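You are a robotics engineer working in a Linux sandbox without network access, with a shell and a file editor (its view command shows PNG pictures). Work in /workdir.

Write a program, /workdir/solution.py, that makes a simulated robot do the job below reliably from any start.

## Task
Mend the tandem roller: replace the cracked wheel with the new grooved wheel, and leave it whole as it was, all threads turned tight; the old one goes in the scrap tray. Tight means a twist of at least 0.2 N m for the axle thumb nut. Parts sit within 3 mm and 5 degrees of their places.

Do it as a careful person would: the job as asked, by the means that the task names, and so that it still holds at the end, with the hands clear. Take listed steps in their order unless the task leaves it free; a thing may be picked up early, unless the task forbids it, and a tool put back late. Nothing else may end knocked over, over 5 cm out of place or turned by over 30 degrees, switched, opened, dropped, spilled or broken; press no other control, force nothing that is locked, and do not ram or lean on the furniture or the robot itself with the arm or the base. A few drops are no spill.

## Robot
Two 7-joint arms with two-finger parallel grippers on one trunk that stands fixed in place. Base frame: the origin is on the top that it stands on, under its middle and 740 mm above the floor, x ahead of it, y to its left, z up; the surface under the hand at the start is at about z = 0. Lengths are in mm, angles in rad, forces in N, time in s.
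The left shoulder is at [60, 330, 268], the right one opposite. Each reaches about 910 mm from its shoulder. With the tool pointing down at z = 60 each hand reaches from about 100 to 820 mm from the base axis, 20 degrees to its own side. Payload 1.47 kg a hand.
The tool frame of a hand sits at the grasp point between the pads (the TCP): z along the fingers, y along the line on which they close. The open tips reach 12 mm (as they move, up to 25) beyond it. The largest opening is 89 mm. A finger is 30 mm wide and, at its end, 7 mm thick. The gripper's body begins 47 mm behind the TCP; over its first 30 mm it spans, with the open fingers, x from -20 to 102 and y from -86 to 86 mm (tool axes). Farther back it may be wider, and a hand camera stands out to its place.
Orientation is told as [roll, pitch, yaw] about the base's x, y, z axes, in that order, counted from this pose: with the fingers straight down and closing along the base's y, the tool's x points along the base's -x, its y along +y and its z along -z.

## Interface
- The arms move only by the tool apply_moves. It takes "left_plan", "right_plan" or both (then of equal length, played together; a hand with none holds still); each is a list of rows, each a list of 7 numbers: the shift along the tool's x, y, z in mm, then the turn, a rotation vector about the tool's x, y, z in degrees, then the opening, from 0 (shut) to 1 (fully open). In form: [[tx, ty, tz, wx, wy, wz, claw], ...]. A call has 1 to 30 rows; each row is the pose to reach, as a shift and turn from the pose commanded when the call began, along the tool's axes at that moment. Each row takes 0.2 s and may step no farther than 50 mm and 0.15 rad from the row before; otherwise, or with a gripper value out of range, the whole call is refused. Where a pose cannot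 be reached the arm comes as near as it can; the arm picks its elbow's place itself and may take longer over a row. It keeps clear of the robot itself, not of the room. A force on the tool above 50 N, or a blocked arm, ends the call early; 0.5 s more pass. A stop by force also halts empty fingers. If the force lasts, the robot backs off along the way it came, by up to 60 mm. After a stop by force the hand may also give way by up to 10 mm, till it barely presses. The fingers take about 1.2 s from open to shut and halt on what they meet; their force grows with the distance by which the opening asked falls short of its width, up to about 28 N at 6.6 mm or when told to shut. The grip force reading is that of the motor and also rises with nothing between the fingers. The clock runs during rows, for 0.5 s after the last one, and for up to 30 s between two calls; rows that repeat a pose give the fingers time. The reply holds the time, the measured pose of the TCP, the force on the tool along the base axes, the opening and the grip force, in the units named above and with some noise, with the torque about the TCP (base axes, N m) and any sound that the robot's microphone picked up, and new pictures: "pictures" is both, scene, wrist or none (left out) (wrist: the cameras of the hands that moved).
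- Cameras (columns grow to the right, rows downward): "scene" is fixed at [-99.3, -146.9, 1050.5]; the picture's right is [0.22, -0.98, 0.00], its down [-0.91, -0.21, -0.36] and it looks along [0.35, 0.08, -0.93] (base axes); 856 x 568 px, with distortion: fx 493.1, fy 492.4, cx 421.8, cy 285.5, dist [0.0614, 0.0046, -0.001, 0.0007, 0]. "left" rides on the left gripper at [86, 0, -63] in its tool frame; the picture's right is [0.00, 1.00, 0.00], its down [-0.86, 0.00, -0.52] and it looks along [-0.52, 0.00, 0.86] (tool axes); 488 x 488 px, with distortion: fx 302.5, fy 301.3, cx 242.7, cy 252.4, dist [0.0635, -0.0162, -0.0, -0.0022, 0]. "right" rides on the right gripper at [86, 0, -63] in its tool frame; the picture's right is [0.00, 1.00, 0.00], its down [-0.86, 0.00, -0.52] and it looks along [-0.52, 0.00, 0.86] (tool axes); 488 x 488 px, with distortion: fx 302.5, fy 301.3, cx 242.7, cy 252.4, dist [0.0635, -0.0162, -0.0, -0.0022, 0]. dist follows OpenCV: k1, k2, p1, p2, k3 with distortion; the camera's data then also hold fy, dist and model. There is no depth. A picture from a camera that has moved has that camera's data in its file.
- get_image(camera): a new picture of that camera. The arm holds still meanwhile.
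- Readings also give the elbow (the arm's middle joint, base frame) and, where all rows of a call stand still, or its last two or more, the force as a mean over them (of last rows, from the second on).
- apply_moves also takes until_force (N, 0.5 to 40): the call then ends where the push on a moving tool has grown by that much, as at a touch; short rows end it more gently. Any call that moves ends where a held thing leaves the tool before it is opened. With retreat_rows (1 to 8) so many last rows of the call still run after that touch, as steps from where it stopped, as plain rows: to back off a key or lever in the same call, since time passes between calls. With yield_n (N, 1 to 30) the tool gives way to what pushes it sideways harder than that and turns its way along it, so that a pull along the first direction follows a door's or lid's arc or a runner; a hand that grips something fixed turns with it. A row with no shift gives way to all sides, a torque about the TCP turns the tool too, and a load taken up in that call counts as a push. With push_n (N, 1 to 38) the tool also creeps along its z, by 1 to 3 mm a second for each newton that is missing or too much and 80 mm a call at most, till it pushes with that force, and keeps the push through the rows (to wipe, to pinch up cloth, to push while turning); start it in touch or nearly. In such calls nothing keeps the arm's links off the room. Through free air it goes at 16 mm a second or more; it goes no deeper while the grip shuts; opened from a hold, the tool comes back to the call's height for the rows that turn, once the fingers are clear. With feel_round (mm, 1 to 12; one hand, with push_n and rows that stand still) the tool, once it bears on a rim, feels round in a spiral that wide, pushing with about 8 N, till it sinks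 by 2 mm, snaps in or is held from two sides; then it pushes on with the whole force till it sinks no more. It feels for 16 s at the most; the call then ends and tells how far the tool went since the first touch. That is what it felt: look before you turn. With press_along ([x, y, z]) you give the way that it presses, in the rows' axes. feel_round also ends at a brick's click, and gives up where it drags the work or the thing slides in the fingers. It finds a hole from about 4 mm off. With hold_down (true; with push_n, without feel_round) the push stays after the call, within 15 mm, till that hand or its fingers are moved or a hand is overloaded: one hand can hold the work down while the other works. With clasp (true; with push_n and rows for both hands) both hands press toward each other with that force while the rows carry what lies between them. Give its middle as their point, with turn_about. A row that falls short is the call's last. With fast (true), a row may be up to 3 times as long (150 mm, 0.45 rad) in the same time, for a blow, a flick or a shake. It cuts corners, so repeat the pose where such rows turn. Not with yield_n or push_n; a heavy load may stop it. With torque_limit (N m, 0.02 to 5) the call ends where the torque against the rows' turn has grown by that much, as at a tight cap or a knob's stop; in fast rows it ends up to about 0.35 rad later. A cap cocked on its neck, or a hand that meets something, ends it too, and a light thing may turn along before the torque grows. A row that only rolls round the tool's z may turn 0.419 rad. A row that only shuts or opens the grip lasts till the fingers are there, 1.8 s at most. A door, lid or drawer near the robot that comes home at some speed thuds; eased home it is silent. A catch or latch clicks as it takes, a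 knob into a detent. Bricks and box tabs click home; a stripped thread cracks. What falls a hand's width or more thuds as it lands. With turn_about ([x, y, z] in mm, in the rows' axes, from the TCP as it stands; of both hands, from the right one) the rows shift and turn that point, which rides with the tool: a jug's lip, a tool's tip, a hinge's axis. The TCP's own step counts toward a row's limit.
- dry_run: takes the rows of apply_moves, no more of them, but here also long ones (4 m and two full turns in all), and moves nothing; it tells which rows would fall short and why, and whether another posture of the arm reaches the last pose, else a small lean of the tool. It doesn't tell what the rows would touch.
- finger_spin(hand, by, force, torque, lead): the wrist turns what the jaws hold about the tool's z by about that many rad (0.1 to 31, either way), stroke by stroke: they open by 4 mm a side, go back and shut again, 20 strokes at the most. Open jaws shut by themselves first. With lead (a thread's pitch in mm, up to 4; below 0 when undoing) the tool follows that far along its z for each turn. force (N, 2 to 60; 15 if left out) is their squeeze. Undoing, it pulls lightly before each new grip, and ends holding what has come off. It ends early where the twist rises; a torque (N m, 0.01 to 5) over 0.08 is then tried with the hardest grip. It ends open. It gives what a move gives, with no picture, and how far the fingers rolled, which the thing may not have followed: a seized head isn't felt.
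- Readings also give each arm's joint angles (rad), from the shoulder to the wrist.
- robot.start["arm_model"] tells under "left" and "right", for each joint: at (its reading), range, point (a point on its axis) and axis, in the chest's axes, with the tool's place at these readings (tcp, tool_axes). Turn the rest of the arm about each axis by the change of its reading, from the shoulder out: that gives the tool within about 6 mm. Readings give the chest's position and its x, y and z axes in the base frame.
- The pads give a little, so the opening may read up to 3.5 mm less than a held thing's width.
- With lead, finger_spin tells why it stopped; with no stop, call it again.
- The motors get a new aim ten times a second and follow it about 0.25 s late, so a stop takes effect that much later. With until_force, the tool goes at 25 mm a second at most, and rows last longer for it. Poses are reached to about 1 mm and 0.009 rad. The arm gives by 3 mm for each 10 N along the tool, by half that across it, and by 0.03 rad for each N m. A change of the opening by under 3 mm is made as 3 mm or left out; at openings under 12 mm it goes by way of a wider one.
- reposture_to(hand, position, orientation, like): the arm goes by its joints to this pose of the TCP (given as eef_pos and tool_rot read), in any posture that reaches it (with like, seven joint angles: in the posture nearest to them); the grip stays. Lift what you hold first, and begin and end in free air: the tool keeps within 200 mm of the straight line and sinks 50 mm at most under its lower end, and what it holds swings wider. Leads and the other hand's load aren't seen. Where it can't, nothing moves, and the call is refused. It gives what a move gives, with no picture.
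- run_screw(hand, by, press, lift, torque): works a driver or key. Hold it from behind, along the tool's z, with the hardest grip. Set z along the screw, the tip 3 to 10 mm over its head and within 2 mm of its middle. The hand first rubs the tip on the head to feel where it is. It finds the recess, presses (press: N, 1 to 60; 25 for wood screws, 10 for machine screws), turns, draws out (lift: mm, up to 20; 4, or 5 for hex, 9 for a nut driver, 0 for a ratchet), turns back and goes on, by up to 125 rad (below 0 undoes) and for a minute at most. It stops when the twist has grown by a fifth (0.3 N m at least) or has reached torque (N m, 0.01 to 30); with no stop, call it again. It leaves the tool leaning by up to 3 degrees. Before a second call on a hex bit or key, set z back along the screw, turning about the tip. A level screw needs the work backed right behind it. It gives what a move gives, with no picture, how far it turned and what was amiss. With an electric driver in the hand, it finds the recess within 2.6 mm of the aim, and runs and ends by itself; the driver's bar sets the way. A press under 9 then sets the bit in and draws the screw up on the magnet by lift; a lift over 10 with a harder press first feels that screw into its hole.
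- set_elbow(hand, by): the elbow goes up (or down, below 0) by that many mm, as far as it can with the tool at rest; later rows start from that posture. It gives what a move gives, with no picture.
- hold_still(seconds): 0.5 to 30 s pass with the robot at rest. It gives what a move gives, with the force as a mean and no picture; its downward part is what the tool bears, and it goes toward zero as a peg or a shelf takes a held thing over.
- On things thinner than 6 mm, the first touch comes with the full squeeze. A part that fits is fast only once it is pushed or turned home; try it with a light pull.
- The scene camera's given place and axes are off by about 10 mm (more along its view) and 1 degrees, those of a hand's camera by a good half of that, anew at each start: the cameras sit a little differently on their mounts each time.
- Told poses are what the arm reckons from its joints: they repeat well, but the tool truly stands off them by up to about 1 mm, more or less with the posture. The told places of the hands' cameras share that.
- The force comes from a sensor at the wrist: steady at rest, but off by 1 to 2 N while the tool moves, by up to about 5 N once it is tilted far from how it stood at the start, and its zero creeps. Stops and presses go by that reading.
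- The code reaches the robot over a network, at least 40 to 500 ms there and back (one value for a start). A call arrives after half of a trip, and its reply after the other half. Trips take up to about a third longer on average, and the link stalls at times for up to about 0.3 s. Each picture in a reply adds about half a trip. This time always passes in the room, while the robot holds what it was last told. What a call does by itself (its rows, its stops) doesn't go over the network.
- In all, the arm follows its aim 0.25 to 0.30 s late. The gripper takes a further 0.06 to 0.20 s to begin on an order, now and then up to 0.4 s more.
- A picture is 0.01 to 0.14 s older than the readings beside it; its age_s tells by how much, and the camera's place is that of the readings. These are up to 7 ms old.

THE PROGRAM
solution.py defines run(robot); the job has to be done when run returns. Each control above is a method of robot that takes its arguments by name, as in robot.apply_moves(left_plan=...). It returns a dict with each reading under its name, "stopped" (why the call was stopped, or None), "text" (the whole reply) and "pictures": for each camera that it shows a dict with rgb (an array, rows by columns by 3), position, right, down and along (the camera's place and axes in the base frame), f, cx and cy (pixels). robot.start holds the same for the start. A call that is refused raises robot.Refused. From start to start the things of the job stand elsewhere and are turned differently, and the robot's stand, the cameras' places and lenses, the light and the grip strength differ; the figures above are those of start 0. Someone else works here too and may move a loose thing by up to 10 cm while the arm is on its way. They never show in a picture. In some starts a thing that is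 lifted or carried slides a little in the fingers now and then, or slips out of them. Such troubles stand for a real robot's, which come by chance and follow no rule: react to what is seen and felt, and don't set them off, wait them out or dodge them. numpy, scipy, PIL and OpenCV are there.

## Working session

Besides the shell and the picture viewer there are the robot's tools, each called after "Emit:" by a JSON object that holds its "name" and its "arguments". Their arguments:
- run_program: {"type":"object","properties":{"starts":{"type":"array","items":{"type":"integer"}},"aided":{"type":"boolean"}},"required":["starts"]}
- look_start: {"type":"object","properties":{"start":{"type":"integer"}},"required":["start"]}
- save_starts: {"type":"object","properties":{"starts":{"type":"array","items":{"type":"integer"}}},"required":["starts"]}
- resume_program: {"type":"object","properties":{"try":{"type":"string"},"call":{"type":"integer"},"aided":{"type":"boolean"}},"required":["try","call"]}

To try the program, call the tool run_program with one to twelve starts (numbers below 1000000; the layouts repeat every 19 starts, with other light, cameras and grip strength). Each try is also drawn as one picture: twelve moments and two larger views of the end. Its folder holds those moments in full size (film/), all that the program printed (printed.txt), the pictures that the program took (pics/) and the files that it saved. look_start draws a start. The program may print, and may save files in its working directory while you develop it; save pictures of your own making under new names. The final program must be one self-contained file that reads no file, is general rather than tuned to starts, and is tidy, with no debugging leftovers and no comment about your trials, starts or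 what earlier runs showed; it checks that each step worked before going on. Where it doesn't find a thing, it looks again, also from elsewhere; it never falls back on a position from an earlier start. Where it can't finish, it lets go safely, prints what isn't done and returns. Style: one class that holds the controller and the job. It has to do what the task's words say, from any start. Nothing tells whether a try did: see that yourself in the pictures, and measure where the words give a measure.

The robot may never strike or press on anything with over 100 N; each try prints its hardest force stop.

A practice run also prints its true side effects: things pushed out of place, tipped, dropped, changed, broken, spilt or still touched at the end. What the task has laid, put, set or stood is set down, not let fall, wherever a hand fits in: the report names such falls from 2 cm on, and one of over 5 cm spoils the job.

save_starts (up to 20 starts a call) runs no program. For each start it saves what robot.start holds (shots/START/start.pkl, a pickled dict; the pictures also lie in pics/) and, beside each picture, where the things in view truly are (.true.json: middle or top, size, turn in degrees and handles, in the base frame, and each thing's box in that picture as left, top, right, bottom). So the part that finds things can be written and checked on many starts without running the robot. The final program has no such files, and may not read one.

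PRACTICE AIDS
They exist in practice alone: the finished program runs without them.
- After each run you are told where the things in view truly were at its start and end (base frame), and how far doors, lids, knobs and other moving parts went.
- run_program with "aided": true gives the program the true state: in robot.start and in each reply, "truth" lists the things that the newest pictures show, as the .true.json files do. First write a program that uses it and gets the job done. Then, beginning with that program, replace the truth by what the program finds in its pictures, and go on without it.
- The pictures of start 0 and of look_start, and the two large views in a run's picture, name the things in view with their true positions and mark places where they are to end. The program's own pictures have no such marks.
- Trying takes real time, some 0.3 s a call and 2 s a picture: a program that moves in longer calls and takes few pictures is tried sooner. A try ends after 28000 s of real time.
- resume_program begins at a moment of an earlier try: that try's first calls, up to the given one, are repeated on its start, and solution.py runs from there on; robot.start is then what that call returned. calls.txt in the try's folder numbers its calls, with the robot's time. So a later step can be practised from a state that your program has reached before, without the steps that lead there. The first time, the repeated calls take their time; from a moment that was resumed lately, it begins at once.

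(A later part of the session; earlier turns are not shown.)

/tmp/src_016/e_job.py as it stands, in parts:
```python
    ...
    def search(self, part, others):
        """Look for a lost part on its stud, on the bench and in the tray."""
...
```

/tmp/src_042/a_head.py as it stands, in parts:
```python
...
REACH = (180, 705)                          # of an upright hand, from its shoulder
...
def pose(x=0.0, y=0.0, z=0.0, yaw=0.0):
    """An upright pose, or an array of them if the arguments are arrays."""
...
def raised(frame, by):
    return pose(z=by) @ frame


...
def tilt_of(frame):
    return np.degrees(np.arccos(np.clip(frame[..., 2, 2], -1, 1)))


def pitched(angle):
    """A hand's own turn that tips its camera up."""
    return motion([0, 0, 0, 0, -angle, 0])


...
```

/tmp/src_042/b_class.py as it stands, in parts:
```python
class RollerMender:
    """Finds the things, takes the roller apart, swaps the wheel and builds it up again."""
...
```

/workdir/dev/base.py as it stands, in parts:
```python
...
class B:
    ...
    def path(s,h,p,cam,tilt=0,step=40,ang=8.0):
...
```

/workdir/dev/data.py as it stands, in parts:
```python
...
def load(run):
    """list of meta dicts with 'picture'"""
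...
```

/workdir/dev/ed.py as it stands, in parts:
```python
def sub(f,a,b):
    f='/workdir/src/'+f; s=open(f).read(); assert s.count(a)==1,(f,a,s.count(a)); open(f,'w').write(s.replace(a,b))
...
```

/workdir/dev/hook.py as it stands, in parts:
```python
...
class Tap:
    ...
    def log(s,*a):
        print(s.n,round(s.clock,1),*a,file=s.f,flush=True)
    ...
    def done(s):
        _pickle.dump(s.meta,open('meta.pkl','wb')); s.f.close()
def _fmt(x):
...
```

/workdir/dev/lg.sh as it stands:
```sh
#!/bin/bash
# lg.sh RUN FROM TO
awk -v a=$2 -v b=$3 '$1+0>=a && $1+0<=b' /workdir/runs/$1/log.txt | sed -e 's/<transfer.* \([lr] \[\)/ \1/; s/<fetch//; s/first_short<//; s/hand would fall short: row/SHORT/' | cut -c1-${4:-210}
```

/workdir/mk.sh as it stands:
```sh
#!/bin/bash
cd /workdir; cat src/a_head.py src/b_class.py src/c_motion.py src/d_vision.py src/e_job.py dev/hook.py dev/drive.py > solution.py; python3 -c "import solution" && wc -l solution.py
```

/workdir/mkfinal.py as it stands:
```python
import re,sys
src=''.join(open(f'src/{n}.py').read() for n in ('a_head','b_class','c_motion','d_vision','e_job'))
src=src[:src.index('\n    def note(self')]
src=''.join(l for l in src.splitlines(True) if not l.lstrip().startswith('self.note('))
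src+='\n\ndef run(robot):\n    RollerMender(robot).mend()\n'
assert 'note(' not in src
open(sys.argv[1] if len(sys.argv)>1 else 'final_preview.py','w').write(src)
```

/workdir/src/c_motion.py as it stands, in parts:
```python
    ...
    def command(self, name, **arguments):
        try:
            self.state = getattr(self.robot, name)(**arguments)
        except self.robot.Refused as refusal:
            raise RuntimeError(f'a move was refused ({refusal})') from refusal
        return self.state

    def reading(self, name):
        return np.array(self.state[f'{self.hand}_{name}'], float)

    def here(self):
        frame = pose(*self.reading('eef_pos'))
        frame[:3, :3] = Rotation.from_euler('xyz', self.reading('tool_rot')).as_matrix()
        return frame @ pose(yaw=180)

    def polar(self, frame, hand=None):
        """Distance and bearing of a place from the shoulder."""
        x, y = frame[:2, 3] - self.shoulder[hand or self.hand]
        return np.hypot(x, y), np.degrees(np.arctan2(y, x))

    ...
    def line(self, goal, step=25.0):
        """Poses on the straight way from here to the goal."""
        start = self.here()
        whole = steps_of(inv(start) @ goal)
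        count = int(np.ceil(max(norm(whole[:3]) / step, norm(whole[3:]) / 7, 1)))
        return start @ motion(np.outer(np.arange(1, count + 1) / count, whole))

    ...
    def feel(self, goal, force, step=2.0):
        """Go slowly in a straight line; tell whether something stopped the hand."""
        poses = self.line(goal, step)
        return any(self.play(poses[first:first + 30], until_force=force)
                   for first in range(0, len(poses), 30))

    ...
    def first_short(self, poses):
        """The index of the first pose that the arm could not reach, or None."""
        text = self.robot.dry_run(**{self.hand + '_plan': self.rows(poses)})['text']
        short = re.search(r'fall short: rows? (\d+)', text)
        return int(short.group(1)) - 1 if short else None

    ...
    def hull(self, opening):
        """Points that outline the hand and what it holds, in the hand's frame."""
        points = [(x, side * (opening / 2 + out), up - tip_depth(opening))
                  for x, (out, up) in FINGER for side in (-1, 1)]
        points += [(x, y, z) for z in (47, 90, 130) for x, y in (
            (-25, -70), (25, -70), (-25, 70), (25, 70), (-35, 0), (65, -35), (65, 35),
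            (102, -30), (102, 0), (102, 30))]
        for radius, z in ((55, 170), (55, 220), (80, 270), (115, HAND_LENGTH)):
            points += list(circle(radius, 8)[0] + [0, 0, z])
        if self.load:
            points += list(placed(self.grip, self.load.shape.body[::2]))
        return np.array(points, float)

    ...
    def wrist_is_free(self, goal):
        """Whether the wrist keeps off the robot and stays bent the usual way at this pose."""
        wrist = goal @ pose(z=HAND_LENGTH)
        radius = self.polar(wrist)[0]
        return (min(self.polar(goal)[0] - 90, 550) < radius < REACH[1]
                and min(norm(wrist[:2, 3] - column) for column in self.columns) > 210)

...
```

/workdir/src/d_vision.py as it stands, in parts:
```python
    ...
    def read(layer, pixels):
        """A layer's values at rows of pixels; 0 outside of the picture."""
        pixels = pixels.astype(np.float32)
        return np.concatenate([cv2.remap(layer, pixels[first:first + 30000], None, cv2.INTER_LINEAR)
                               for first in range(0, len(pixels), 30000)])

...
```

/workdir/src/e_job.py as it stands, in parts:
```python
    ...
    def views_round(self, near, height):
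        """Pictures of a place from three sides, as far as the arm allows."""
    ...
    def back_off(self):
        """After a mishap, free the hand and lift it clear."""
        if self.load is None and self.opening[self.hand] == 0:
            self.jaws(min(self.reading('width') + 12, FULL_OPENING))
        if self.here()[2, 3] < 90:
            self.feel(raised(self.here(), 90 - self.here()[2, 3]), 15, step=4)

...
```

```bash
cd /workdir && cat dev/x1.py | head -60; grep -n "^15[2-9] \|^160 " runs/043_start1021/log.txt | cut -c1-700; sed -n 150,162p runs/043_start1021/calls.txt | cut -c1-200; python3 - <<'E'
import pickle
s=pickle.load(open('/workdir/shots/0/start.pkl','rb')); print(s['arm_model']['right']['range'])
E
```

```text
def run(robot):
    import pickle
    t=Tap(robot); t.troubles=[]
    rep=robot.hold_still(seconds=0.5)
    t.start=dict(rep); t.start['arm_model']={'left':{'point':[[60,330,0]]},'right':{'point':[[60,-330,0]]}}; t.start['chest position']=[0,0,268]
    m=RollerMender(t); t.ctl=m; m.hand='right'; m.opening['right']=58
    def show(tag):
        r=robot.get_image(camera='right')
        print(tag,_fmt(m.here()),m.reading('force'),[(x['name'][:6],x['centre'],x['yaw'],x['tilt']) for x in r['truth'] if x['name'] in('carriage cover','axle thumb nut')])
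    def drag(at,z,d,force,mode):
        m.follow(m.line(pose(*at,90,75))); m.jaws(0)
        m.feel(pose(*at,z+25+8,75),4,step=4); m.feel(pose(*at,z+25-8,75),force)
        print('touch',_fmt(m.here()),m.reading('force'))
        goal=pose(*d)@m.here()
        if mode:
            try: s=m.play(m.line(goal,2.5),push_n=force,**mode); print(m.state['text'][-300:])
            except RuntimeError as e: s=str(e)
        else: s=m.feel(goal,12,step=4)
        print(s,_fmt(m.here()),m.reading('force'))
        m.follow(m.line(raised(m.here(),70))); m.jaws(60); show('after')
    show('before')
    drag((315,-92),8.5,(30,10),5,dict(until_force=12))
    drag((322,-85),8.5,(0,35),5,dict(yield_n=10))
    t.done()
163:152 236.2 dry first_short<route<choose<park
164:153 236.2 dry first_short<route<travel<lay
165:154 241.7 apply_ follow<travel<lay<park r [303.5, -278.0, 69.2] yaw 59.5 lean 65.2 F [2.4, -0.6, -3.6] Tz 0.32 w 26.0 g 24.2 q [-0.7, -0.1, 0.0, 3.0, 1.3, 1.2, -2.9]
166:155 244.1 apply_ feel<lay<park<step_with r [302.7, -277.1, 44.4] yaw 60.1 lean 64.7 F [2.4, -0.4, -3.3] Tz 0.33 w 26.0 g 23.3 q [-1.2, 0.1, 0.6, 3.0, 1.4, 1.1, -3.1] right hand out of reach, approached as far as the arm can: row 8 (row 8: joint 7 at its end (1 is at the shoulder); short by 5.0 mm and 0.0 rad)
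167:156 245.6 apply_ feel<lay<park<step_with r [303.6, -277.0, 42.7] yaw 60.5 lean 64.8 F [2.5, -0.5, -3.3] Tz 0.34 w 26.0 g 23.5 q [-1.4, 0.1, 0.7, 3.0, 1.4, 1.1, -3.1] right hand out of reach, approached as far as the arm can: row 3 (row 3: the arm would meet the robot's body; short by 4.0 mm and 0.0 rad)
168:157 247.0 apply_ jaws<let_go<lay<park r [303.5, -277.1, 42.7] yaw 60.5 lean 64.8 F [2.4, -0.6, -3.0] Tz 0.33 w 39.5 g 0.1 q [-1.4, 0.1, 0.7, 3.0, 1.4, 1.1, -3.1]
169:158 248.0 apply_ follow<let_go<lay<park r [303.5, -277.0, 42.7] yaw 60.5 lean 64.8 F [2.7, -0.6, -2.9] Tz 0.37 w 39.5 g 0.0 q [-1.4, 0.1, 0.7, 3.0, 1.4, 1.1, -3.1] right hand out of reach, approached as far as the arm can: row 1 (row 1: the arm would meet the robot's body; short by 23.0 mm and 0.0 rad)
170:159 249.1 apply_ follow<let_go<lay<park r [303.5, -277.0, 42.7] yaw 60.5 lean 64.8 F [2.4, -0.4, -2.9] Tz 0.31 w 39.5 g 0.0 q [-1.4, 0.1, 0.7, 3.0, 1.4, 1.1, -3.1]
171:159 249.1 ## TROUBLE thumb nut the arm did not get through (out of reach)
172:160 250.1 apply_ feel<back_off<transfer<transfer r [303.5, -277.1, 42.7] yaw 60.5 lean 64.8 F [2.3, -0.6, -2.8] Tz 0.32 w 39.5 g 0.0 q [-1.4, 0.1, 0.7, 3.0, 1.4, 1.1, -3.1] right hand out of reach, approached as far as the arm can: row 1 (row 1: the arm would meet the robot's body; short by 3.0 mm and 0.0 rad)
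150 231.5 s apply_moves
151 236.2 s apply_moves
152 236.5 s dry_run
153 236.8 s dry_run
154 241.7 s apply_moves
155 244.1 s apply_moves
156 245.6 s apply_moves
157 247.0 s apply_moves
158 248.0 s apply_moves
159 249.1 s apply_moves
160 250.1 s apply_moves
161 250.4 s dry_run
162 250.7 s dry_run
[[-3.05433, 3.05433], [-2.02458, 2.05949], [-3.05433, 3.05433], [-0.05236, 3.15905], [-3.05433, 3.05433], [-1.65806, 3.10669], [-3.05433, 3.05433]]
```

```bash
cd /workdir && cat > dev/x3.py <<'E'
def run(robot):
    t=Tap(robot); t.troubles=[]
    rep=robot.hold_still(seconds=0.5)
    t.start=dict(rep); t.start['arm_model']={'left':{'point':[[60,330,0]]},'right':{'point':[[60,-330,0]]}}; t.start['chest position']=[0,0,268]
    m=RollerMender(t); t.ctl=m; m.hand='right'; m.opening['right']=float(m.reading('width')) if m.reading('width')>30 else 0
    def show(tag): print(tag,_fmt(m.here()),m.reading('joint angles'),m.reading('elbow'),m.reading('force'),[l[:200] for l in m.state['text'].split('\n') if 'reach' in l or 'elbow went' in l])
    def tries():
        h=m.here(); b=m.polar(h)[1]
        for name,g in (('up',raised(h,40)),('back',h@pose(z=40)),('out',pose(40*np.cos(np.radians(b)),40*np.sin(np.radians(b)),10)@h),('upright',raised(h,20)@pitched(-20))):
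            print('  ',name,m.first_short(m.line(g,10)))
    show('start'); tries()
    for k in range(2):
        m.command('set_elbow',hand='right',by=200); show('elbow'); tries()
    m.feel(raised(m.here(),50),15,step=4); show('rise')
    t.done()
E
cat src/a_head.py src/b_class.py src/c_motion.py src/d_vision.py src/e_job.py dev/hook.py dev/x3.py > solution.py
```

```text
(no output)
```

Emit:
{"name": "resume_program", "arguments": {"try": "043_start1021", "call": 160}}

```text
start 1021: the program ran to its end; ended at 260 s after 16 calls; force stops 0; side effects: none; picture: runs/044_start1021/film.png
truly, at the start (base frame, mm): grooved wheel middle [188.0, -94.0, 7.0], turned -79.0 degrees; grooved wheel middle [389.0, -65.0, 13.0], turned 0.0 degrees; carriage cover middle [350.0, -57.0, 34.0], turned 0.0 degrees; axle thumb nut middle [311.0, -65.0, 45.0], turned 0.0 degrees; axle thumb nut middle [389.0, -65.0, 45.0], turned 0.0 degrees; cracked wheel middle [311.0, -65.0, 13.0], turned 0.0 degrees; scrap tray top [650.0, -80.0, 4.0], turned 0.0 degrees; leaflet middle [481.0, 155.0, 133.0], turned 8.0 degrees; tandem roller carriage middle [350.0, -57.0, 24.0], turned 0.0 degrees
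truly, at the end (base frame, mm): grooved wheel middle [188.0, -94.0, 7.0], turned -79.0 degrees; spacer collar middle [312.0, -65.0, 25.0], turned 0.0 degrees; grooved wheel middle [390.0, -65.0, 13.0], turned 0.0 degrees; spacer collar middle [390.0, -65.0, 25.0], turned 0.0 degrees; carriage cover middle [350.0, -57.0, 34.0], turned 0.0 degrees; axle thumb nut middle [319.0, -255.0, 14.0], turned 153.0 degrees; axle thumb nut middle [390.0, -65.0, 45.0], turned 0.0 degrees; cracked wheel middle [312.0, -65.0, 13.0], turned 0.0 degrees; scrap tray top [650.0, -80.0, 4.0], turned 0.0 degrees; tandem roller carriage middle [350.0, -57.0, 24.0], turned 0.0 degrees; scrap tray middle [650.0, -80.0, 15.0], turned 0.0 degrees
start <303.4 -277.3 42.8 y60.5 l64.8> [-1.391  0.14   0.716  2.978  1.368  1.051 -3.063] [ 108.1 -402.9  552.9] [ 2.4 -0.6 -3. ] []
   up 0
   back None
   out None
   upright 0
elbow <303.4 -277.2 42.8 y60.5 l64.8> [-1.391  0.14   0.716  2.978  1.368  1.051 -3.063] [ 108.1 -402.9  552.9] [ 2.4 -0.6 -2.8] ['right hand out of reach, approached as far as the arm can: row 1']
   up 0
   back None
   out None
   upright 0
elbow <303.4 -277.3 42.8 y60.5 l64.8> [-1.391  0.14   0.716  2.978  1.368  1.051 -3.063] [ 108.1 -402.9  552.9] [ 2.4 -0.6 -2.8] ['right hand out of reach, approached as far as the arm can: row 1']
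   up 0
   back None
   out None
   upright 0
rise <302.4 -276.8 52.1 y60.5 l64.8> [-1.393  0.058  0.724  2.997  1.368  1.112 -3.026] [ 104.1 -379.2  557.7] [ 2.5 -0.4 -2.8] []
```

```bash
cd /workdir && python3 - <<'E'
import sys; sys.path.insert(0,'dev')
from ed import *
sub('c_motion.py','''        return (min(self.polar(goal)[0] - 90, 550) < radius < REACH[1]
''','''        least = max(min(self.polar(goal)[0] - 90, 550), 140 + 3 * tilt_of(goal))
        return (least < radius < REACH[1]
''')
sub('e_job.py','''        if self.here()[2, 3] < 90:
            self.feel(raised(self.here(), 90''','''        for _ in range(4):                      # a leaning hand may have to draw back to rise
            if tilt_of(self.here()) > 15 and self.first_short([raised(self.here(), 150)]) == 0:
                self.feel(self.here() @ pose(z=40), 15, step=4)
        if self.here()[2, 3] < 90:
            self.feel(raised(self.here(), 90''')
s=open('dev/x3.py').read()
s=s[:s.index("    show('start')")]+'''    show('start'); m.roller=pose(350,-65); m.back_off(); show('backed'); tries()
    v=m.views_round(pose(319,-255),135); show('views %d'%len(v))
    t.done()
'''
open('dev/x3.py','w').write(s)
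E
cat src/a_head.py src/b_class.py src/c_motion.py src/d_vision.py src/e_job.py dev/hook.py dev/x3.py > solution.py
```

```text
(no output)
```

Emit:
{"name": "resume_program", "arguments": {"try": "043_start1021", "call": 160}}

```text
start 1021: the program ran to its end; ended at 284 s after 36 calls; force stops 0; side effects: none; picture: runs/045_start1021/film.png
truly, at the start (base frame, mm): grooved wheel middle [188.0, -94.0, 7.0], turned -79.0 degrees; grooved wheel middle [389.0, -65.0, 13.0], turned 0.0 degrees; carriage cover middle [350.0, -57.0, 34.0], turned 0.0 degrees; axle thumb nut middle [311.0, -65.0, 45.0], turned 0.0 degrees; axle thumb nut middle [389.0, -65.0, 45.0], turned 0.0 degrees; cracked wheel middle [311.0, -65.0, 13.0], turned 0.0 degrees; scrap tray top [650.0, -80.0, 4.0], turned 0.0 degrees; leaflet middle [481.0, 155.0, 133.0], turned 8.0 degrees; tandem roller carriage middle [350.0, -57.0, 24.0], turned 0.0 degrees
truly, at the end (base frame, mm): grooved wheel middle [188.0, -94.0, 7.0], turned -79.0 degrees; spacer collar middle [312.0, -65.0, 25.0], turned 0.0 degrees; grooved wheel middle [390.0, -65.0, 13.0], turned 0.0 degrees; spacer collar middle [390.0, -65.0, 25.0], turned 0.0 degrees; carriage cover middle [350.0, -57.0, 34.0], turned 0.0 degrees; axle thumb nut middle [319.0, -255.0, 14.0], turned 153.0 degrees; axle thumb nut middle [390.0, -65.0, 45.0], turned 0.0 degrees; cracked wheel middle [312.0, -65.0, 13.0], turned 0.0 degrees; scrap tray top [650.0, -80.0, 4.0], turned 0.0 degrees; tandem roller carriage middle [350.0, -57.0, 24.0], turned 0.0 degrees; scrap tray middle [650.0, -80.0, 15.0], turned 0.0 degrees; leaflet middle [481.0, 155.0, 133.0], turned 8.0 degrees
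start <303.4 -277.3 42.8 y60.5 l64.8> [-1.391  0.14   0.716  2.978  1.368  1.051 -3.063] [ 108.1 -402.9  552.9] [ 2.4 -0.6 -3. ] []
backed <285.0 -308.6 89.8 y60.5 l64.8> [-1.456 -0.206  0.593  3.012  1.155  1.349 -2.896] [  86.9 -309.   564.1] [ 2.4 -0.5 -2.9] []
   up None
   back None
   out None
   upright 1
views 3 <319.0 -254.6 134.9 y-98.7 l0.3> [-0.026 -0.621  0.328  2.85   0.246  0.897  1.813] [ -68.9 -310.   534.9] [ 0.2 -0.3 -0.1] ['right hand out of reach, approached as far as the arm can: row 1']
```

```bash
cd /workdir && ./mk.sh; for s in 1017 1022 1007 1016; do echo == $s; grep "##" runs/043_start$s/log.txt | grep -v "leaflet\|calibrate\|on roller\|inspect\|ran down" | cut -c1-130; done
```

```text
1689 solution.py
== 1017
138 216.4 ## hold thumb nut
190 323.3 ## hold thumb nut
195 330.4 ## TROUBLE thumb nut it left the fingers
211 349.4 ## spot brass <289.4 -265.1 17.1 y-105.7 l175.8> 1.87 227
211 349.4 ## located astray <289.4 -265.1 17.1 y-105.7 l175.8>
212 349.4 ## odd [<293.2 -268.6 31.1 y-41.5 l40.0>] 40.93 33.29
217 362.9 ## hold thumb nut
254 416.8 ## spot brass <457.5 -372.7 15.5 y-111.5 l96.3> 0.72 95
266 435.6 ## spot brass <457.2 -371.6 12.7 y-125.9 l88.8> 1.14 159
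266 435.6 ## located astray <457.2 -371.6 12.7 y-125.9 l88.8>
267 435.6 ## odd [<440.9 -340.2 39.4 y-140.9 l0.0>, <458.6 -361.9 39.4 y-140.9 l0.0>] 0 25.42
272 452.0 ## TROUBLE thumb nut the hand cannot get at it
286 472.0 ## spot brass <462.5 -382.2 14.8 y-121.5 l97.7> 1.11 204
286 472.0 ## located astray <462.5 -382.2 14.8 y-121.5 l97.7>
287 472.0 ## odd [<445.2 -353.3 41.2 y-136.5 l0.0>, <464.5 -373.6 41.2 y-136.5 l0.0>] 0 35.06
293 496.0 ## TROUBLE thumb nut the hand cannot get at it
307 515.9 ## spot brass <470.6 -394.6 14.4 y-145.0 l96.2> 1.24 182
307 515.9 ## located astray <470.6 -394.6 14.4 y-145.0 l96.2>
308 515.9 ## odd [<472.1 -393.3 33.2 y-138.7 l0.0>] 40.84 22.25
314 535.8 ## hold thumb nut
335 568.6 ## spot brass <317.3 -292.9 -0.0 y2.4 l1.1> 1.96 276
335 568.6 ## located astray <317.3 -292.9 0.0 y2.4 l0.0>
343 581.6 ## hold cover
355 598.5 ## wheels [0.9399999976158142, 0.009999999776482582] [0.019999999552965164, 0.9599999785423279]
365 610.8 ## hold spacer
380 634.2 ## hold cracked wheel
385 643.3 ## recognise red <220.3 -453.4 0.0 y89.2 l0.0> 0.78
396 657.9 ## recognise red <220.5 -453.5 0.0 y89.1 l0.0> 0.99
396 657.9 ## scrapped [[0.99, <218.5 -451.5 4.0 y0.0 l0.0>]]
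401 667.4 ## recognise white <323.9 131.3 0.0 y0.0 l0.0> 0.97
405 674.7 ## hold new wheel
410 680.8 ## grip -0.03 0.46 0.76
412 688.0 ## gap -0.30 [0.0, 0.0, 0.0]
418 693.8 ## recognise orange <335.5 -9.0 0.0 y0.0 l0.0> 0.99
423 702.0 ## hold spacer
428 707.2 ## grip 0.53 0.54 0.24
430 713.0 ## gap -1.30 [0.0, 0.0, 0.0]
436 720.2 ## recognise dark <356.0 -149.6 0.0 y-90.7 l0.0> 0.98
442 730.2 ## hold cover
447 735.3 ## grip 1.05 0.57 0.89
449 740.3 ## gap 0.60 [0.0, 0.0, 0.0]
455 749.4 ## recognise brass <255.9 -11.0 0.0 y0.0 l0.0> 1.00
460 757.8 ## hold thumb nut
466 765.1 ## grip -0.02 0.58 0.90
468 769.3 ## gap 0.10 [0.0, 0.0, 0.0]
520 880.4 ## twist 0.31 4
526 887.6 ## recognise brass <317.6 -293.0 0.0 y0.0 l0.0> 0.88
531 895.8 ## hold thumb nut
536 901.0 ## grip 0.54 0.60 0.72
538 904.9 ## gap 0.30 [0.0, 0.0, 0.0]
578 996.9 ## twist 0.31 0
== 1022
122 214.6 ## hold thumb nut
175 331.4 ## hold thumb nut
190 357.8 ## hold cover
202 376.4 ## wheels [0.9399999976158142, 0.0] [0.05999999865889549, 1.0]
209 386.6 ## hold spacer
224 415.0 ## hold cracked wheel
229 424.8 ## recognise red <849.6 -79.8 0.0 y0.4 l0.0> 0.77
240 444.9 ## recognise red <847.5 -80.3 0.0 y0.3 l0.0> 1.00
240 444.9 ## scrapped [[0.86, <845.5 -78.3 4.0 y0.0 l0.0>]]
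244 452.4 ## recognise white <226.9 -110.3 0.0 y0.0 l0.0> 0.97
247 459.5 ## hold new wheel
252 466.6 ## grip -0.04 0.42 0.85
254 474.3 ## gap -0.50 [0.0, 0.0, 0.0]
260 483.3 ## recognise orange <409.9 -125.1 0.0 y0.0 l0.0> 1.00
263 489.7 ## TROUBLE spacer the fingers did not close on it
277 513.1 ## spot orange <368.9 -95.7 9.8 y-126.8 l176.6> 1.84 238
277 513.1 ## located astray <368.6 -95.2 0.0 y3.8 l0.0>
283 529.5 ## hold spacer
288 538.8 ## grip 0.40 0.49 0.98
293 549.8 ## gap -0.40 [0.0, 0.0, 0.0]
299 557.8 ## recognise dark <551.4 -164.6 0.0 y0.8 l0.0> 0.98
304 567.5 ## hold cover
309 573.8 ## grip 0.02 0.59 0.87
311 579.6 ## gap 0.50 [0.0, 0.0, 0.0]
317 586.3 ## recognise brass <511.1 -265.0 0.0 y0.0 l0.0> 1.00
321 594.6 ## hold thumb nut
326 601.6 ## TROUBLE thumb nut it left the fingers
340 622.1 ## spot brass <519.4 -205.2 0.3 y-7.4 l6.1> 1.90 493
340 622.1 ## located astray <519.4 -205.2 0.0 y-7.4 l0.0>
346 637.0 ## hold thumb nut
351 644.9 ## grip -0.72 0.57 0.93
353 649.6 ## gap 0.30 [0.0, 0.0, 0.0]
419 791.4 ## twist 0.27 18
425 798.8 ## recognise brass <591.1 -263.9 0.0 y0.0 l0.0> 1.00
428 805.4 ## hold thumb nut
433 811.8 ## grip -0.69 0.58 0.95
435 816.3 ## gap 0.50 [0.0, 0.0, 0.0]
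500 951.2 ## twist 0.25 25
== 1007
133 219.7 ## hold thumb nut
138 227.2 ## TROUBLE thumb nut it left the fingers
152 245.3 ## spot brass <250.2 117.8 -0.2 y41.8 l1.4> 1.90 268
152 245.3 ## located astray <250.2 117.8 0.0 y41.8 l0.0>
193 345.8 ## hold thumb nut
209 371.0 ## hold cover
211 375.7 ## TROUBLE cover it left the fingers
226 395.0 ## spot dark <142.8 98.9 37.0 y-101.9 l179.7> 1.51 1517
226 395.0 ## located roller <142.8 99.2 29.0 y-89.6 l0.0>
234 413.7 ## hold cover
246 433.3 ## wheels [0.9700000286102295, 0.0] [0.0, 0.9700000286102295]
254 443.3 ## hold spacer
273 472.1 ## hold cracked wheel
278 480.7 ## recognise red <120.1 -200.8 0.0 y90.4 l0.0> 0.84
289 495.4 ## recognise red <120.4 -200.3 0.0 y90.4 l0.0> 0.99
289 495.4 ## scrapped [[0.69, <118.4 -202.3 4.0 y0.0 l0.0>]]
294 503.2 ## recognise white <316.9 238.0 0.0 y0.0 l0.0> 0.97
297 509.7 ## hold new wheel
302 515.7 ## grip -1.02 0.44 0.76
305 523.8 ## gap -0.10 [0.0, 0.0, 0.0]
311 529.6 ## recognise orange <289.7 -10.2 0.0 y0.0 l0.0> 0.95
315 532.4 ## recognise orange <289.0 -10.7 0.0 y0.0 l0.0> 0.97
321 541.7 ## hold spacer
326 547.6 ## grip 0.04 0.53 0.55
328 553.5 ## gap -0.10 [0.0, 0.0, 0.0]
334 560.6 ## recognise dark <334.2 79.4 0.0 y-89.4 l0.0> 1.00
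337 566.9 ## hold cover
342 572.6 ## grip 0.81 0.30 0.50
342 572.6 ## TROUBLE cover it slid in the fingers
362 599.4 ## spot dark <334.2 79.7 7.6 y90.7 l179.7> 1.78 1255
362 599.4 ## located astray <334.2 79.7 0.0 y-89.3 l0.0>
372 624.2 ## hold cover
377 633.1 ## TROUBLE cover it left the fingers
392 652.0 ## spot dark <232.2 67.3 18.5 y-114.9 l172.6> 1.84 1076
392 652.0 ## located astray <232.4 68.3 10.0 y-84.8 l7.4>
393 652.0 ## odd [<232.2 62.6 31.5 y-84.8 l7.4>] 60.00 0.74
400 671.8 ## hold cover
420 701.5 ## spot dark <335.2 79.3 -0.8 y-89.7 l0.3> 1.76 1302
420 701.5 ## located astray <335.2 79.3 0.0 y-89.7 l0.0>
427 721.0 ## hold cover
432 728.9 ## grip 0.39 0.60 0.87
434 734.2 ## gap 0.60 [0.0, 0.0, 0.0]
440 742.0 ## recognise brass <244.8 115.1 0.0 y0.0 l0.0> 0.77
443 747.9 ## hold thumb nut
449 754.9 ## grip -0.24 0.55 0.83
453 761.2 ## gap 0.40 [0.0, 0.0, 0.0]
509 871.3 ## twist 0.34 7
515 879.7 ## recognise brass <215.6 -42.1 0.0 y0.0 l0.0> 0.99
521 889.4 ## hold thumb nut
526 894.9 ## grip -0.13 0.62 0.75
529 900.0 ## gap 0.10 [0.0, 0.0, 0.0]
572 994.4 ## twist 0.34 4
== 1016
136 183.2 ## hold thumb nut
197 288.6 ## hold thumb nut
213 310.7 ## hold cover
226 329.3 ## wheels [0.9399999976158142, 0.0] [0.009999999776482582, 0.9700000286102295]
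235 338.6 ## hold spacer
255 367.1 ## hold cracked wheel
260 374.8 ## recognise red <171.2 -200.0 0.0 y89.9 l0.0> 0.75
271 387.4 ## recognise red <171.3 -199.6 0.0 y90.0 l0.0> 0.99
271 387.4 ## scrapped [[0.68, <169.3 -201.6 4.0 y0.0 l0.0>]]
275 392.7 ## recognise white <97.1 223.8 0.0 y0.0 l0.0> 0.93
279 394.7 ## recognise white <97.2 223.3 0.0 y0.0 l0.0> 0.99
282 400.6 ## hold new wheel
296 417.9 ## recognise white <388.6 -19.2 0.0 y0.0 l0.0> 0.96
300 424.3 ## hold new wheel
306 433.2 ## grip 2.07 0.46 0.80
311 442.7 ## gap 0.20 [0.0, 0.0, 0.0]
317 448.4 ## recognise orange <307.5 -18.7 0.0 y0.0 l0.0> 1.00
323 456.3 ## hold spacer
328 461.8 ## grip 0.81 0.53 0.28
330 466.9 ## gap 0.10 [0.0, 0.0, 0.0]
336 473.1 ## recognise dark <309.6 99.6 0.0 y-94.5 l0.0> 0.66
339 478.3 ## hold cover
344 483.9 ## TROUBLE cover it left the fingers
359 499.9 ## spot dark <215.8 96.5 36.9 y125.6 l179.6> 1.70 1497
359 499.9 ## located astray <215.7 96.5 28.4 y-87.1 l0.4>
360 499.9 ## odd [<216.0 93.6 50.5 y-87.1 l0.4>] 60.00 0.04
371 523.2 ## hold cover
373 527.2 ## TROUBLE cover it left the fingers
387 542.2 ## spot dark <216.1 97.1 37.1 y-17.7 l179.9> 1.63 1514
387 542.2 ## located astray <216.1 97.1 28.6 y-87.4 l0.1>
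388 542.2 ## odd [<215.7 106.1 50.6 y-87.4 l0.1>] 60.00 3.61
393 560.0 ## hold cover
413 584.1 ## spot dark <307.6 99.2 7.6 y87.2 l179.9> 1.86 854
413 584.1 ## located astray <307.6 99.2 0.0 y-89.8 l0.0>
419 600.8 ## hold cover
424 607.2 ## grip 0.28 0.60 0.88
427 612.6 ## gap 0.50 [0.0, 0.0, 0.0]
433 618.1 ## recognise brass <287.6 239.1 0.0 y0.0 l0.0> 0.96
437 624.1 ## hold thumb nut
442 628.6 ## grip -0.32 0.60 0.92
444 631.8 ## gap 0.30 [0.0, 0.0, 0.0]
489 720.3 ## twist 0.31 4
495 725.4 ## recognise brass <227.5 -41.1 0.0 y0.0 l0.0> 1.00
503 735.5 ## hold thumb nut
508 741.6 ## grip 0.93 0.63 0.78
513 747.8 ## gap 1.70 [0.0, 0.0, 0.0]
561 842.4 ## twist 0.35 0
```

```bash
cd /workdir && dev/lg.sh 043_start1017 216 256 190 | grep -v " dry \| pic "; grep -h "twist" runs/0[234]*/log.txt | grep "##" | awk '{print $5}' | sort | uniq -c | tr '\n' ';'
```

```text
216 361.5 apply_ feel<take<step_with<step_with r [293.2, -268.6, 30.6] yaw -41.2 lean 39.9 F [-0.3, -0.5, 0.4] Tz -0.02 w 41.3 g 0.1 q [0.1, 0.1, -0.1, 2.6, 0.5, 1.1, 0.3]
217 362.9 apply_ jaws<close_on<take<step_with r [293.2, -268.7, 30.7] yaw -41.2 lean 39.9 F [-0.2, -0.6, 0.5] Tz -0.02 w 26.9 g 27.9 q [0.1, 0.1, -0.1, 2.6, 0.5, 1.1, 0.3]
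217 362.9 ## hold thumb nut
218 367.6 apply_ feel<take<step_with<step_with r [293.7, -268.4, 88.4] yaw -41.1 lean 39.9 F [-0.3, -0.6, -0.1] Tz -0.04 w 26.9 g 28.3 q [0.0, -0.0, -0.1, 2.6, 0.4, 1.2, 0.4]
221 372.7 apply_ follow<travel<lay<park r [307.7, -302.2, 68.4] yaw 59.6 lean 64.9 F [0.1, 0.4, 0.4] Tz 0.0 w 26.9 g 27.7 q [0.1, -0.0, -0.9, 3.0, 1.3, 1.2, -2.9]
222 375.3 apply_ feel<lay<park<step_with r [308.4, -302.4, 44.6] yaw 60.0 lean 64.3 F [-0.1, 0.1, -1.0] Tz 0.0 w 26.9 g 28.3 q [-0.0, 0.2, -0.7, 2.9, 1.4, 1.2, -3.1] stopped in row 8 (right 
223 376.5 apply_ feel<lay<park<step_with r [308.7, -302.0, 45.9] yaw 60.0 lean 64.6 F [1.2, 0.8, 2.7] Tz 0.08 w 26.9 g 28.1 q [-0.1, 0.1, -0.6, 2.9, 1.3, 1.2, -3.1] stopped in row 2 (right h
224 377.9 apply_ jaws<let_go<lay<park r [308.6, -302.2, 44.8] yaw 60.2 lean 64.7 F [0.4, 0.3, 1.9] Tz 0.04 w 39.2 g 0.0 q [-0.1, 0.2, -0.6, 2.9, 1.4, 1.2, -3.1]
225 379.3 apply_ follow<let_go<lay<park r [308.9, -302.9, 89.8] yaw 60.2 lean 64.8 F [0.2, 0.4, 0.9] Tz 0.01 w 39.2 g 0.1 q [-0.1, -0.2, -0.6, 3.0, 1.2, 1.1, -2.8]
228 384.5 apply_ follow<travel<views_round<locate r [315.3, -289.0, 135.3] yaw 124.0 lean 0.1 F [-0.2, -0.5, 0.5] Tz 0.02 w 88.5 g 0.1 q [-0.6, -0.9, 0.8, 2.8, 0.6, 1.1, -2.5]
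229 385.9 set_el travel<views_round<locate<step_with r [315.3, -289.1, 135.0] yaw 123.9 lean 0.0 F [-0.2, -0.8, 0.9] Tz 0.02 w 88.5 g 0.1 q [-0.2, -0.7, 0.4, 2.9, 0.3, 0.9, -2.3] right hand 
233 391.3 apply_ follow<travel<views_round<locate r [316.8, -289.4, 135.6] yaw 8.9 lean 0.1 F [-0.1, -0.6, 0.9] Tz 0.02 w 88.5 g 0.0 q [-0.6, -0.9, 0.8, 2.8, 0.7, 1.1, -0.5]
234 392.9 set_el travel<views_round<locate<step_with r [316.5, -289.1, 134.9] yaw 9.0 lean 0.2 F [-0.5, -0.4, 0.5] Tz 0.03 w 88.5 g 0.1 q [-0.1, -0.7, 0.2, 2.9, 0.2, 0.9, -0.1] right hand ou
238 398.4 apply_ follow<travel<views_round<locate r [315.8, -289.6, 135.7] yaw -105.9 lean 0.4 F [-0.1, -0.5, 0.5] Tz 0.02 w 88.5 g 0.1 q [-0.4, -0.8, 0.6, 2.9, 0.5, 1.0, 1.6]
239 399.8 set_el travel<views_round<locate<step_with r [315.7, -289.8, 135.2] yaw -105.9 lean 0.4 F [-0.4, -0.4, 0.7] Tz 0.02 w 88.5 g 0.0 q [-0.2, -0.7, 0.4, 2.9, 0.3, 0.9, 1.8] right hand 
243 403.0 apply_ follow<travel<views_round<locate r [316.0, -288.9, 250.0] yaw -106.1 lean 0.2 F [-0.3, -0.5, 0.5] Tz 0.01 w 88.5 g 0.2 q [-0.2, -0.8, 0.3, 2.6, 0.2, 1.3, 1.8]
244 404.3 set_el travel<views_round<locate<step_with r [316.1, -289.0, 249.7] yaw -106.2 lean 0.3 F [-0.4, -0.4, 0.6] Tz 0.02 w 88.5 g 0.1 q [-0.0, -0.8, 0.2, 2.6, 0.1, 1.3, 1.9] right hand 
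248 409.7 apply_ follow<travel<views_round<locate r [316.5, -289.0, 250.2] yaw 9.1 lean 0.2 F [-0.3, -0.4, 0.6] Tz 0.02 w 88.5 g 0.1 q [0.5, -0.8, -0.2, 2.6, -0.2, 1.3, 0.2]
252 415.1 apply_ follow<travel<views_round<locate r [316.0, -290.1, 250.5] yaw 124.0 lean 0.2 F [-0.3, -0.5, 0.5] Tz 0.02 w 88.5 g 0.0 q [1.0, -1.0, -0.6, 2.6, -0.5, 1.5, -1.5]
253 416.8 set_el travel<views_round<locate<step_with r [316.1, -290.0, 250.2] yaw 124.0 lean 0.1 F [-0.3, -0.5, 0.7] Tz 0.02 w 88.5 g 0.1 q [0.4, -0.8, -0.2, 2.6, -0.1, 1.3, -1.9] right hand
254 416.8 ## spot brass <457.5 -372.7 15.5 y-111.5 l96.3> 0.72 95
      1 0.23;      1 0.25;      9 0.26;      2 0.27;      2 0.28;     14 0.29;     14 0.30;     18 0.31;     14 0.32;     11 0.33;     10 0.34;      8 0.35;      6 0.36;      1 0.37;      1 0.38;      1 0.39;      2 0.40;
```

View /workdir/runs/043_start1017/film.png

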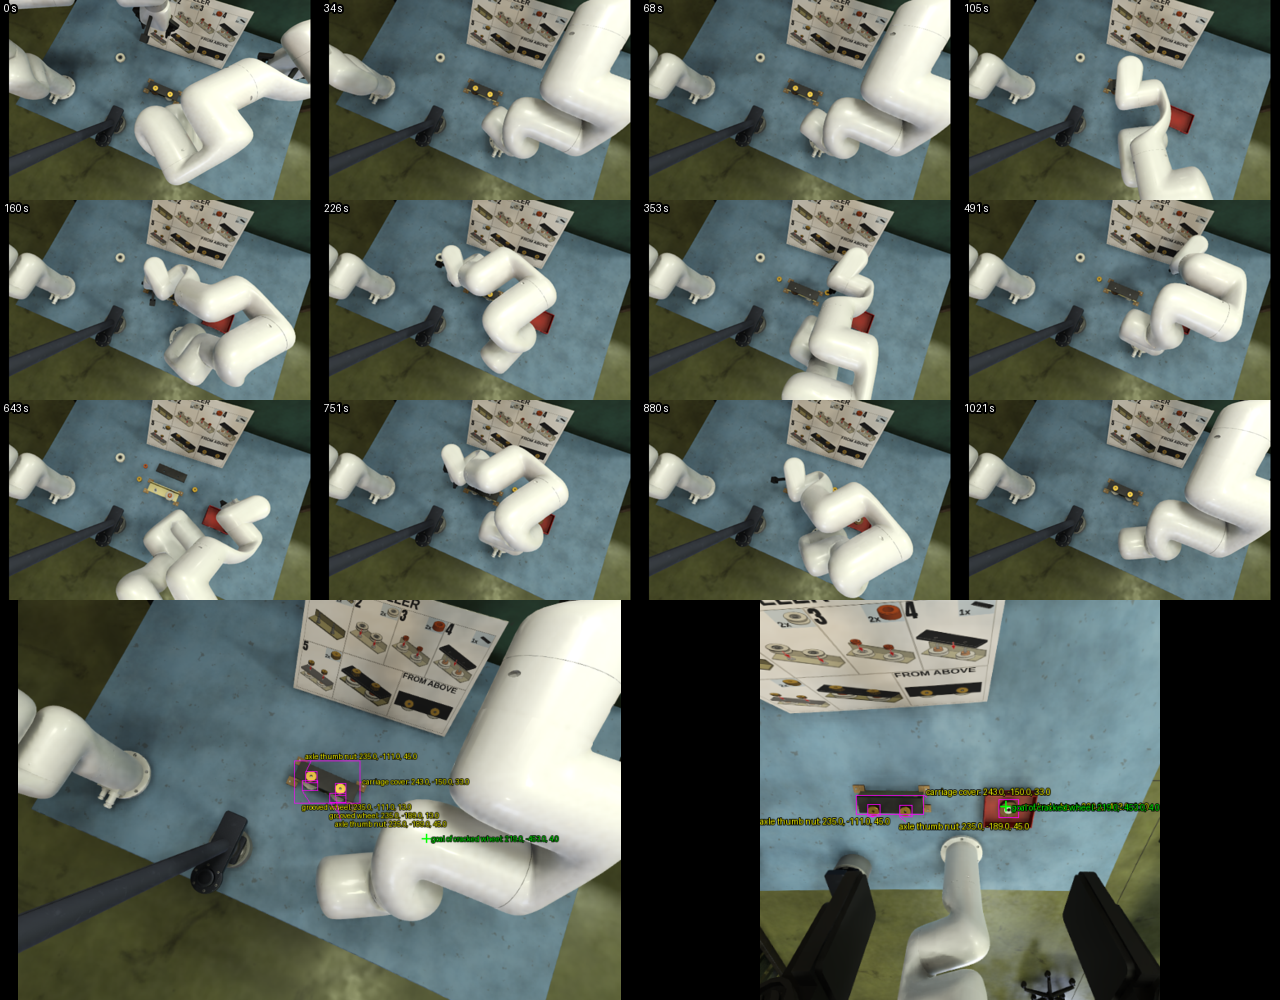

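```bash
cd /workdir && python3 - <<'E'
import glob,re
for f in sorted(glob.glob('runs/0[2-4]*/log.txt')):
    L=[l for l in open(f) if '##' not in l and ' dry ' not in l]
    for i,l in enumerate(L):
        m=re.search(r'follow<travel<lay<park (\w) \[(.*?)\] yaw (\S+) lean (\S+)',l)
        if m and float(m[4])>35:
            z=float(m[2].split(',')[2]); out=[]
            for k in L[i+1:i+5]:
                n=re.search(r'feel<lay<park\S* \w \[(.*?)\] yaw (\S+) lean (\S+) F (\[.*?\])',k)
                if n: out.append((n[1].split(',')[2],n[4],'stop' if 'stopped in' in k else '','reach' if 'out of reach' in k else ''))
            print(f[5:19],l.split()[0],m[2],m[3],m[4],'goal z %.1f'%(z-45),out[-1:] )
E
sed -n '/^22[23] /p' runs/043_start1017/log.txt | cut -c150-600
```

```text
020_start0/log 207 255.5, 157.1, 69.1 -89.9 65.2 goal z 24.1 [(' 24.3', '[-0.1, -0.3, 0.4]', 'stop', '')]
020_start0/log 236 255.7, 160.8, 70.0 -89.8 61.0 goal z 25.0 [(' 25.4', '[0.1, 0.3, 0.7]', 'stop', '')]
020_start10/lo 790 355.2, -198.1, 75.4 90.2 65.1 goal z 30.4 [(' 29.6', '[-0.8, -0.4, 0.6]', 'stop', '')]
020_start16/lo 180 537.6, -152.3, 70.1 30.3 64.9 goal z 25.1 [(' 23.8', '[-0.2, 0.6, -0.8]', 'stop', '')]
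020_start16/lo 275 629.5, -160.3, 70.1 90.5 65.0 goal z 25.1 [(' 24.0', '[-0.2, 0.7, -0.5]', 'stop', '')]
020_start16/lo 305 628.5, -160.7, 69.6 89.7 64.7 goal z 24.6 [(' 24.1', '[-0.5, 0.4, -0.2]', 'stop', '')]
020_start16/lo 375 442.1, -158.5, 69.2 59.7 64.8 goal z 24.2 [(' 24.2', '[-0.3, 0.5, -0.6]', 'stop', '')]
020_start16/lo 406 440.9, -159.2, 69.7 59.4 64.7 goal z 24.7 [(' 24.3', '[-0.1, 0.4, -0.7]', 'stop', '')]
021_start1/log 157 555.1, 155.7, 69.6 -120.1 65.1 goal z 24.6 [(' 24.0', '[-0.4, -0.2, 0.9]', 'stop', '')]
021_start1/log 185 556.0, 158.5, 70.0 -120.2 64.9 goal z 25.0 [(' 24.0', '[-0.5, -0.4, 0.2]', 'stop', '')]
021_start1/log 286 444.3, 149.9, 72.2 -59.7 65.1 goal z 27.2 [(' 26.3', '[-0.7, -0.3, 0.2]', 'stop', '')]
021_start1/log 327 457.7, 160.5, 69.7 -120.2 65.0 goal z 24.7 [(' 24.1', '[-0.4, -0.7, 0.5]', 'stop', '')]
021_start1/log 367 455.8, 157.1, 69.4 -119.8 64.8 goal z 24.4 [(' 24.6', '[-0.4, -1.0, 0.1]', 'stop', '')]
021_start12/lo 148 427.1, -150.3, 75.6 59.8 65.1 goal z 30.6 [(' 31.4', '[-0.9, 1.4, 1.0]', 'stop', '')]
021_start12/lo 177 450.5, -158.0, 69.5 90.2 64.9 goal z 24.5 [(' 24.3', '[-0.9, 0.7, -0.3]', 'stop', '')]
021_start12/lo 280 369.1, -159.3, 68.9 89.7 65.0 goal z 23.9 [(' 24.4', '[-1.4, 0.6, -0.1]', 'stop', '')]
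021_start12/lo 307 369.8, -157.9, 68.6 89.8 65.0 goal z 23.6 [(' 24.4', '[-1.2, 0.6, -0.2]', 'stop', '')]
021_start16/lo 262 550.6, -149.8, 75.9 89.9 65.0 goal z 30.9 [(' 29.9', '[-0.4, 0.3, -0.9]', 'stop', '')]
021_start16/lo 289 536.0, -153.5, 69.2 29.9 65.0 goal z 24.2 [(' 23.8', '[-0.3, 0.6, -0.7]', 'stop', '')]
021_start16/lo 370 555.4, -153.5, 69.3 29.5 65.1 goal z 24.3 [(' 24.0', '[-0.4, 0.4, -0.9]', 'stop', '')]
021_start16/lo 401 555.9, -152.7, 68.6 29.7 64.6 goal z 23.6 [(' 24.0', '[-0.2, 0.3, -0.5]', 'stop', '')]
021_start2/log 267 326.1, 56.8, 69.2 -89.9 64.7 goal z 24.2 [(' 24.0', '[-0.9, 0.3, 0.3]', 'stop', '')]
021_start2/log 376 326.3, 60.2, 70.2 -90.2 60.9 goal z 25.2 [(' 25.1', '[-0.7, 0.4, 0.2]', 'stop', '')]
021_start7/log 241 464.5, 157.6, 69.0 -60.0 65.0 goal z 24.0 [(' 24.1', '[0.3, 0.9, 0.5]', 'stop', '')]
021_start7/log 268 462.5, 159.6, 68.9 -59.6 64.8 goal z 23.9 [(' 24.2', '[0.6, 0.8, 0.9]', 'stop', '')]
021_start7/log 298 463.2, 159.4, 69.8 -60.2 64.9 goal z 24.8 [(' 24.5', '[0.3, 0.8, 1.1]', 'stop', '')]
022_start15/lo 239 630.3, -149.5, 77.4 89.8 64.8 goal z 32.4 [(' 31.4', '[-0.3, -0.5, -0.1]', 'stop', '')]
022_start15/lo 269 630.0, -159.9, 68.7 89.7 65.1 goal z 23.7 [(' 25.2', '[-0.2, -0.2, 1.0]', 'stop', '')]
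022_start15/lo 298 630.5, -158.0, 69.6 90.4 65.1 goal z 24.6 [(' 24.9', '[-0.3, -0.6, 1.0]', 'stop', '')]
022_start3/log 153 549.2, 160.9, 69.7 -89.3 65.2 goal z 24.7 [(' 24.2', '[-0.4, 0.7, 1.0]', 'stop', '')]
022_start3/log 180 549.9, 162.2, 69.5 -90.1 64.9 goal z 24.5 [(' 24.3', '[0.0, 0.2, 0.5]', 'stop', '')]
022_start3/log 295 476.2, 177.8, 69.2 -120.1 65.3 goal z 24.2 [(' 24.2', '[-0.2, 0.4, 0.6]', 'stop', '')]
022_start3/log 327 477.8, 179.2, 70.2 -119.7 65.0 goal z 25.2 [(' 24.2', '[-0.3, 0.1, 0.4]', 'stop', '')]
022_start7/log 155 550.7, 158.6, 71.1 -89.9 65.0 goal z 26.1 [(' 25.9', '[0.0, 0.7, -0.1]', 'stop', '')]
022_start7/log 185 551.4, 161.2, 69.7 -89.8 65.1 goal z 24.7 [(' 24.1', '[0.0, 0.7, 0.4]', 'stop', '')]
022_start7/log 272 471.4, 137.6, 77.1 89.9 45.6 goal z 32.1 [(' 32.0', '[0.4, -0.5, 1.1]', 'stop', '')]
028_start2/log 170 293.4, 132.2, 70.9 -119.6 64.8 goal z 25.9 [(' 25.6', '[-0.7, 0.0, -0.1]', 'stop', '')]
028_start2/log 198 294.4, 133.7, 68.7 -119.8 65.4 goal z 23.7 [(' 24.5', '[-0.7, 0.0, 1.4]', 'stop', '')]
029_start0/log 198 327.4, 125.8, 69.8 59.5 65.3 goal z 24.8 [(' 24.3', '[-0.1, 0.1, 0.2]', 'stop', '')]
029_start0/log 227 329.2, 130.7, 69.3 60.2 65.3 goal z 24.3 [(' 25.2', '[0.1, 0.2, 0.5]', 'stop', '')]
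029_start12/lo 502 452.5, -163.7, 92.6 -0.1 35.1 goal z 47.6 [(' 50.0', '[-0.8, 0.2, -0.2]', 'stop', '')]
029_start16/lo 247 552.0, -164.8, 91.8 0.2 35.1 goal z 46.8 [(' 49.1', '[0.0, 0.6, -0.4]', 'stop', '')]
029_start3/log 332 553.5, 186.0, 91.7 -0.4 35.2 goal z 46.7 [(' 49.7', '[0.1, 0.0, -0.1]', 'stop', '')]
029_start6/log 348 553.3, -166.3, 92.2 -0.3 35.2 goal z 47.2 [(' 50.1', '[0.2, 0.0, 0.3]', 'stop', '')]
043_start1017/ 221 307.7, -302.2, 68.4 59.6 64.9 goal z 23.4 [(' 45.9', '[1.2, 0.8, 2.7]', 'stop', '')]
043_start1021/ 154 303.5, -278.0, 69.2 59.5 65.2 goal z 24.2 [(' 42.7', '[2.5, -0.5, -3.3]', '', 'reach')]
 1.4, 1.2, -3.1] stopped in row 8 (right hand): the force on the tool changed by as much as was asked; the commanded pose now lies on the row's line, as far along as the tool got
1.3, 1.2, -3.1] stopped in row 2 (right hand): the force on the tool changed by as much as was asked; the commanded pose now lies on the row's line, as far along as the tool got
```

```bash
cd /workdir && python3 - <<'E'
import sys; sys.path.insert(0,'dev')
from ed import *
sub('c_motion.py','''            (102, -30), (102, 0), (102, 30))]
''','''            (102, -30), (102, 0), (102, 30))]
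        points += product((-52,), (-20, 20), (70, 100))
''')
E
./mk.sh; python3 dev/lint.py
```

```text
1690 solution.py
unused methods []
unused globals []
```

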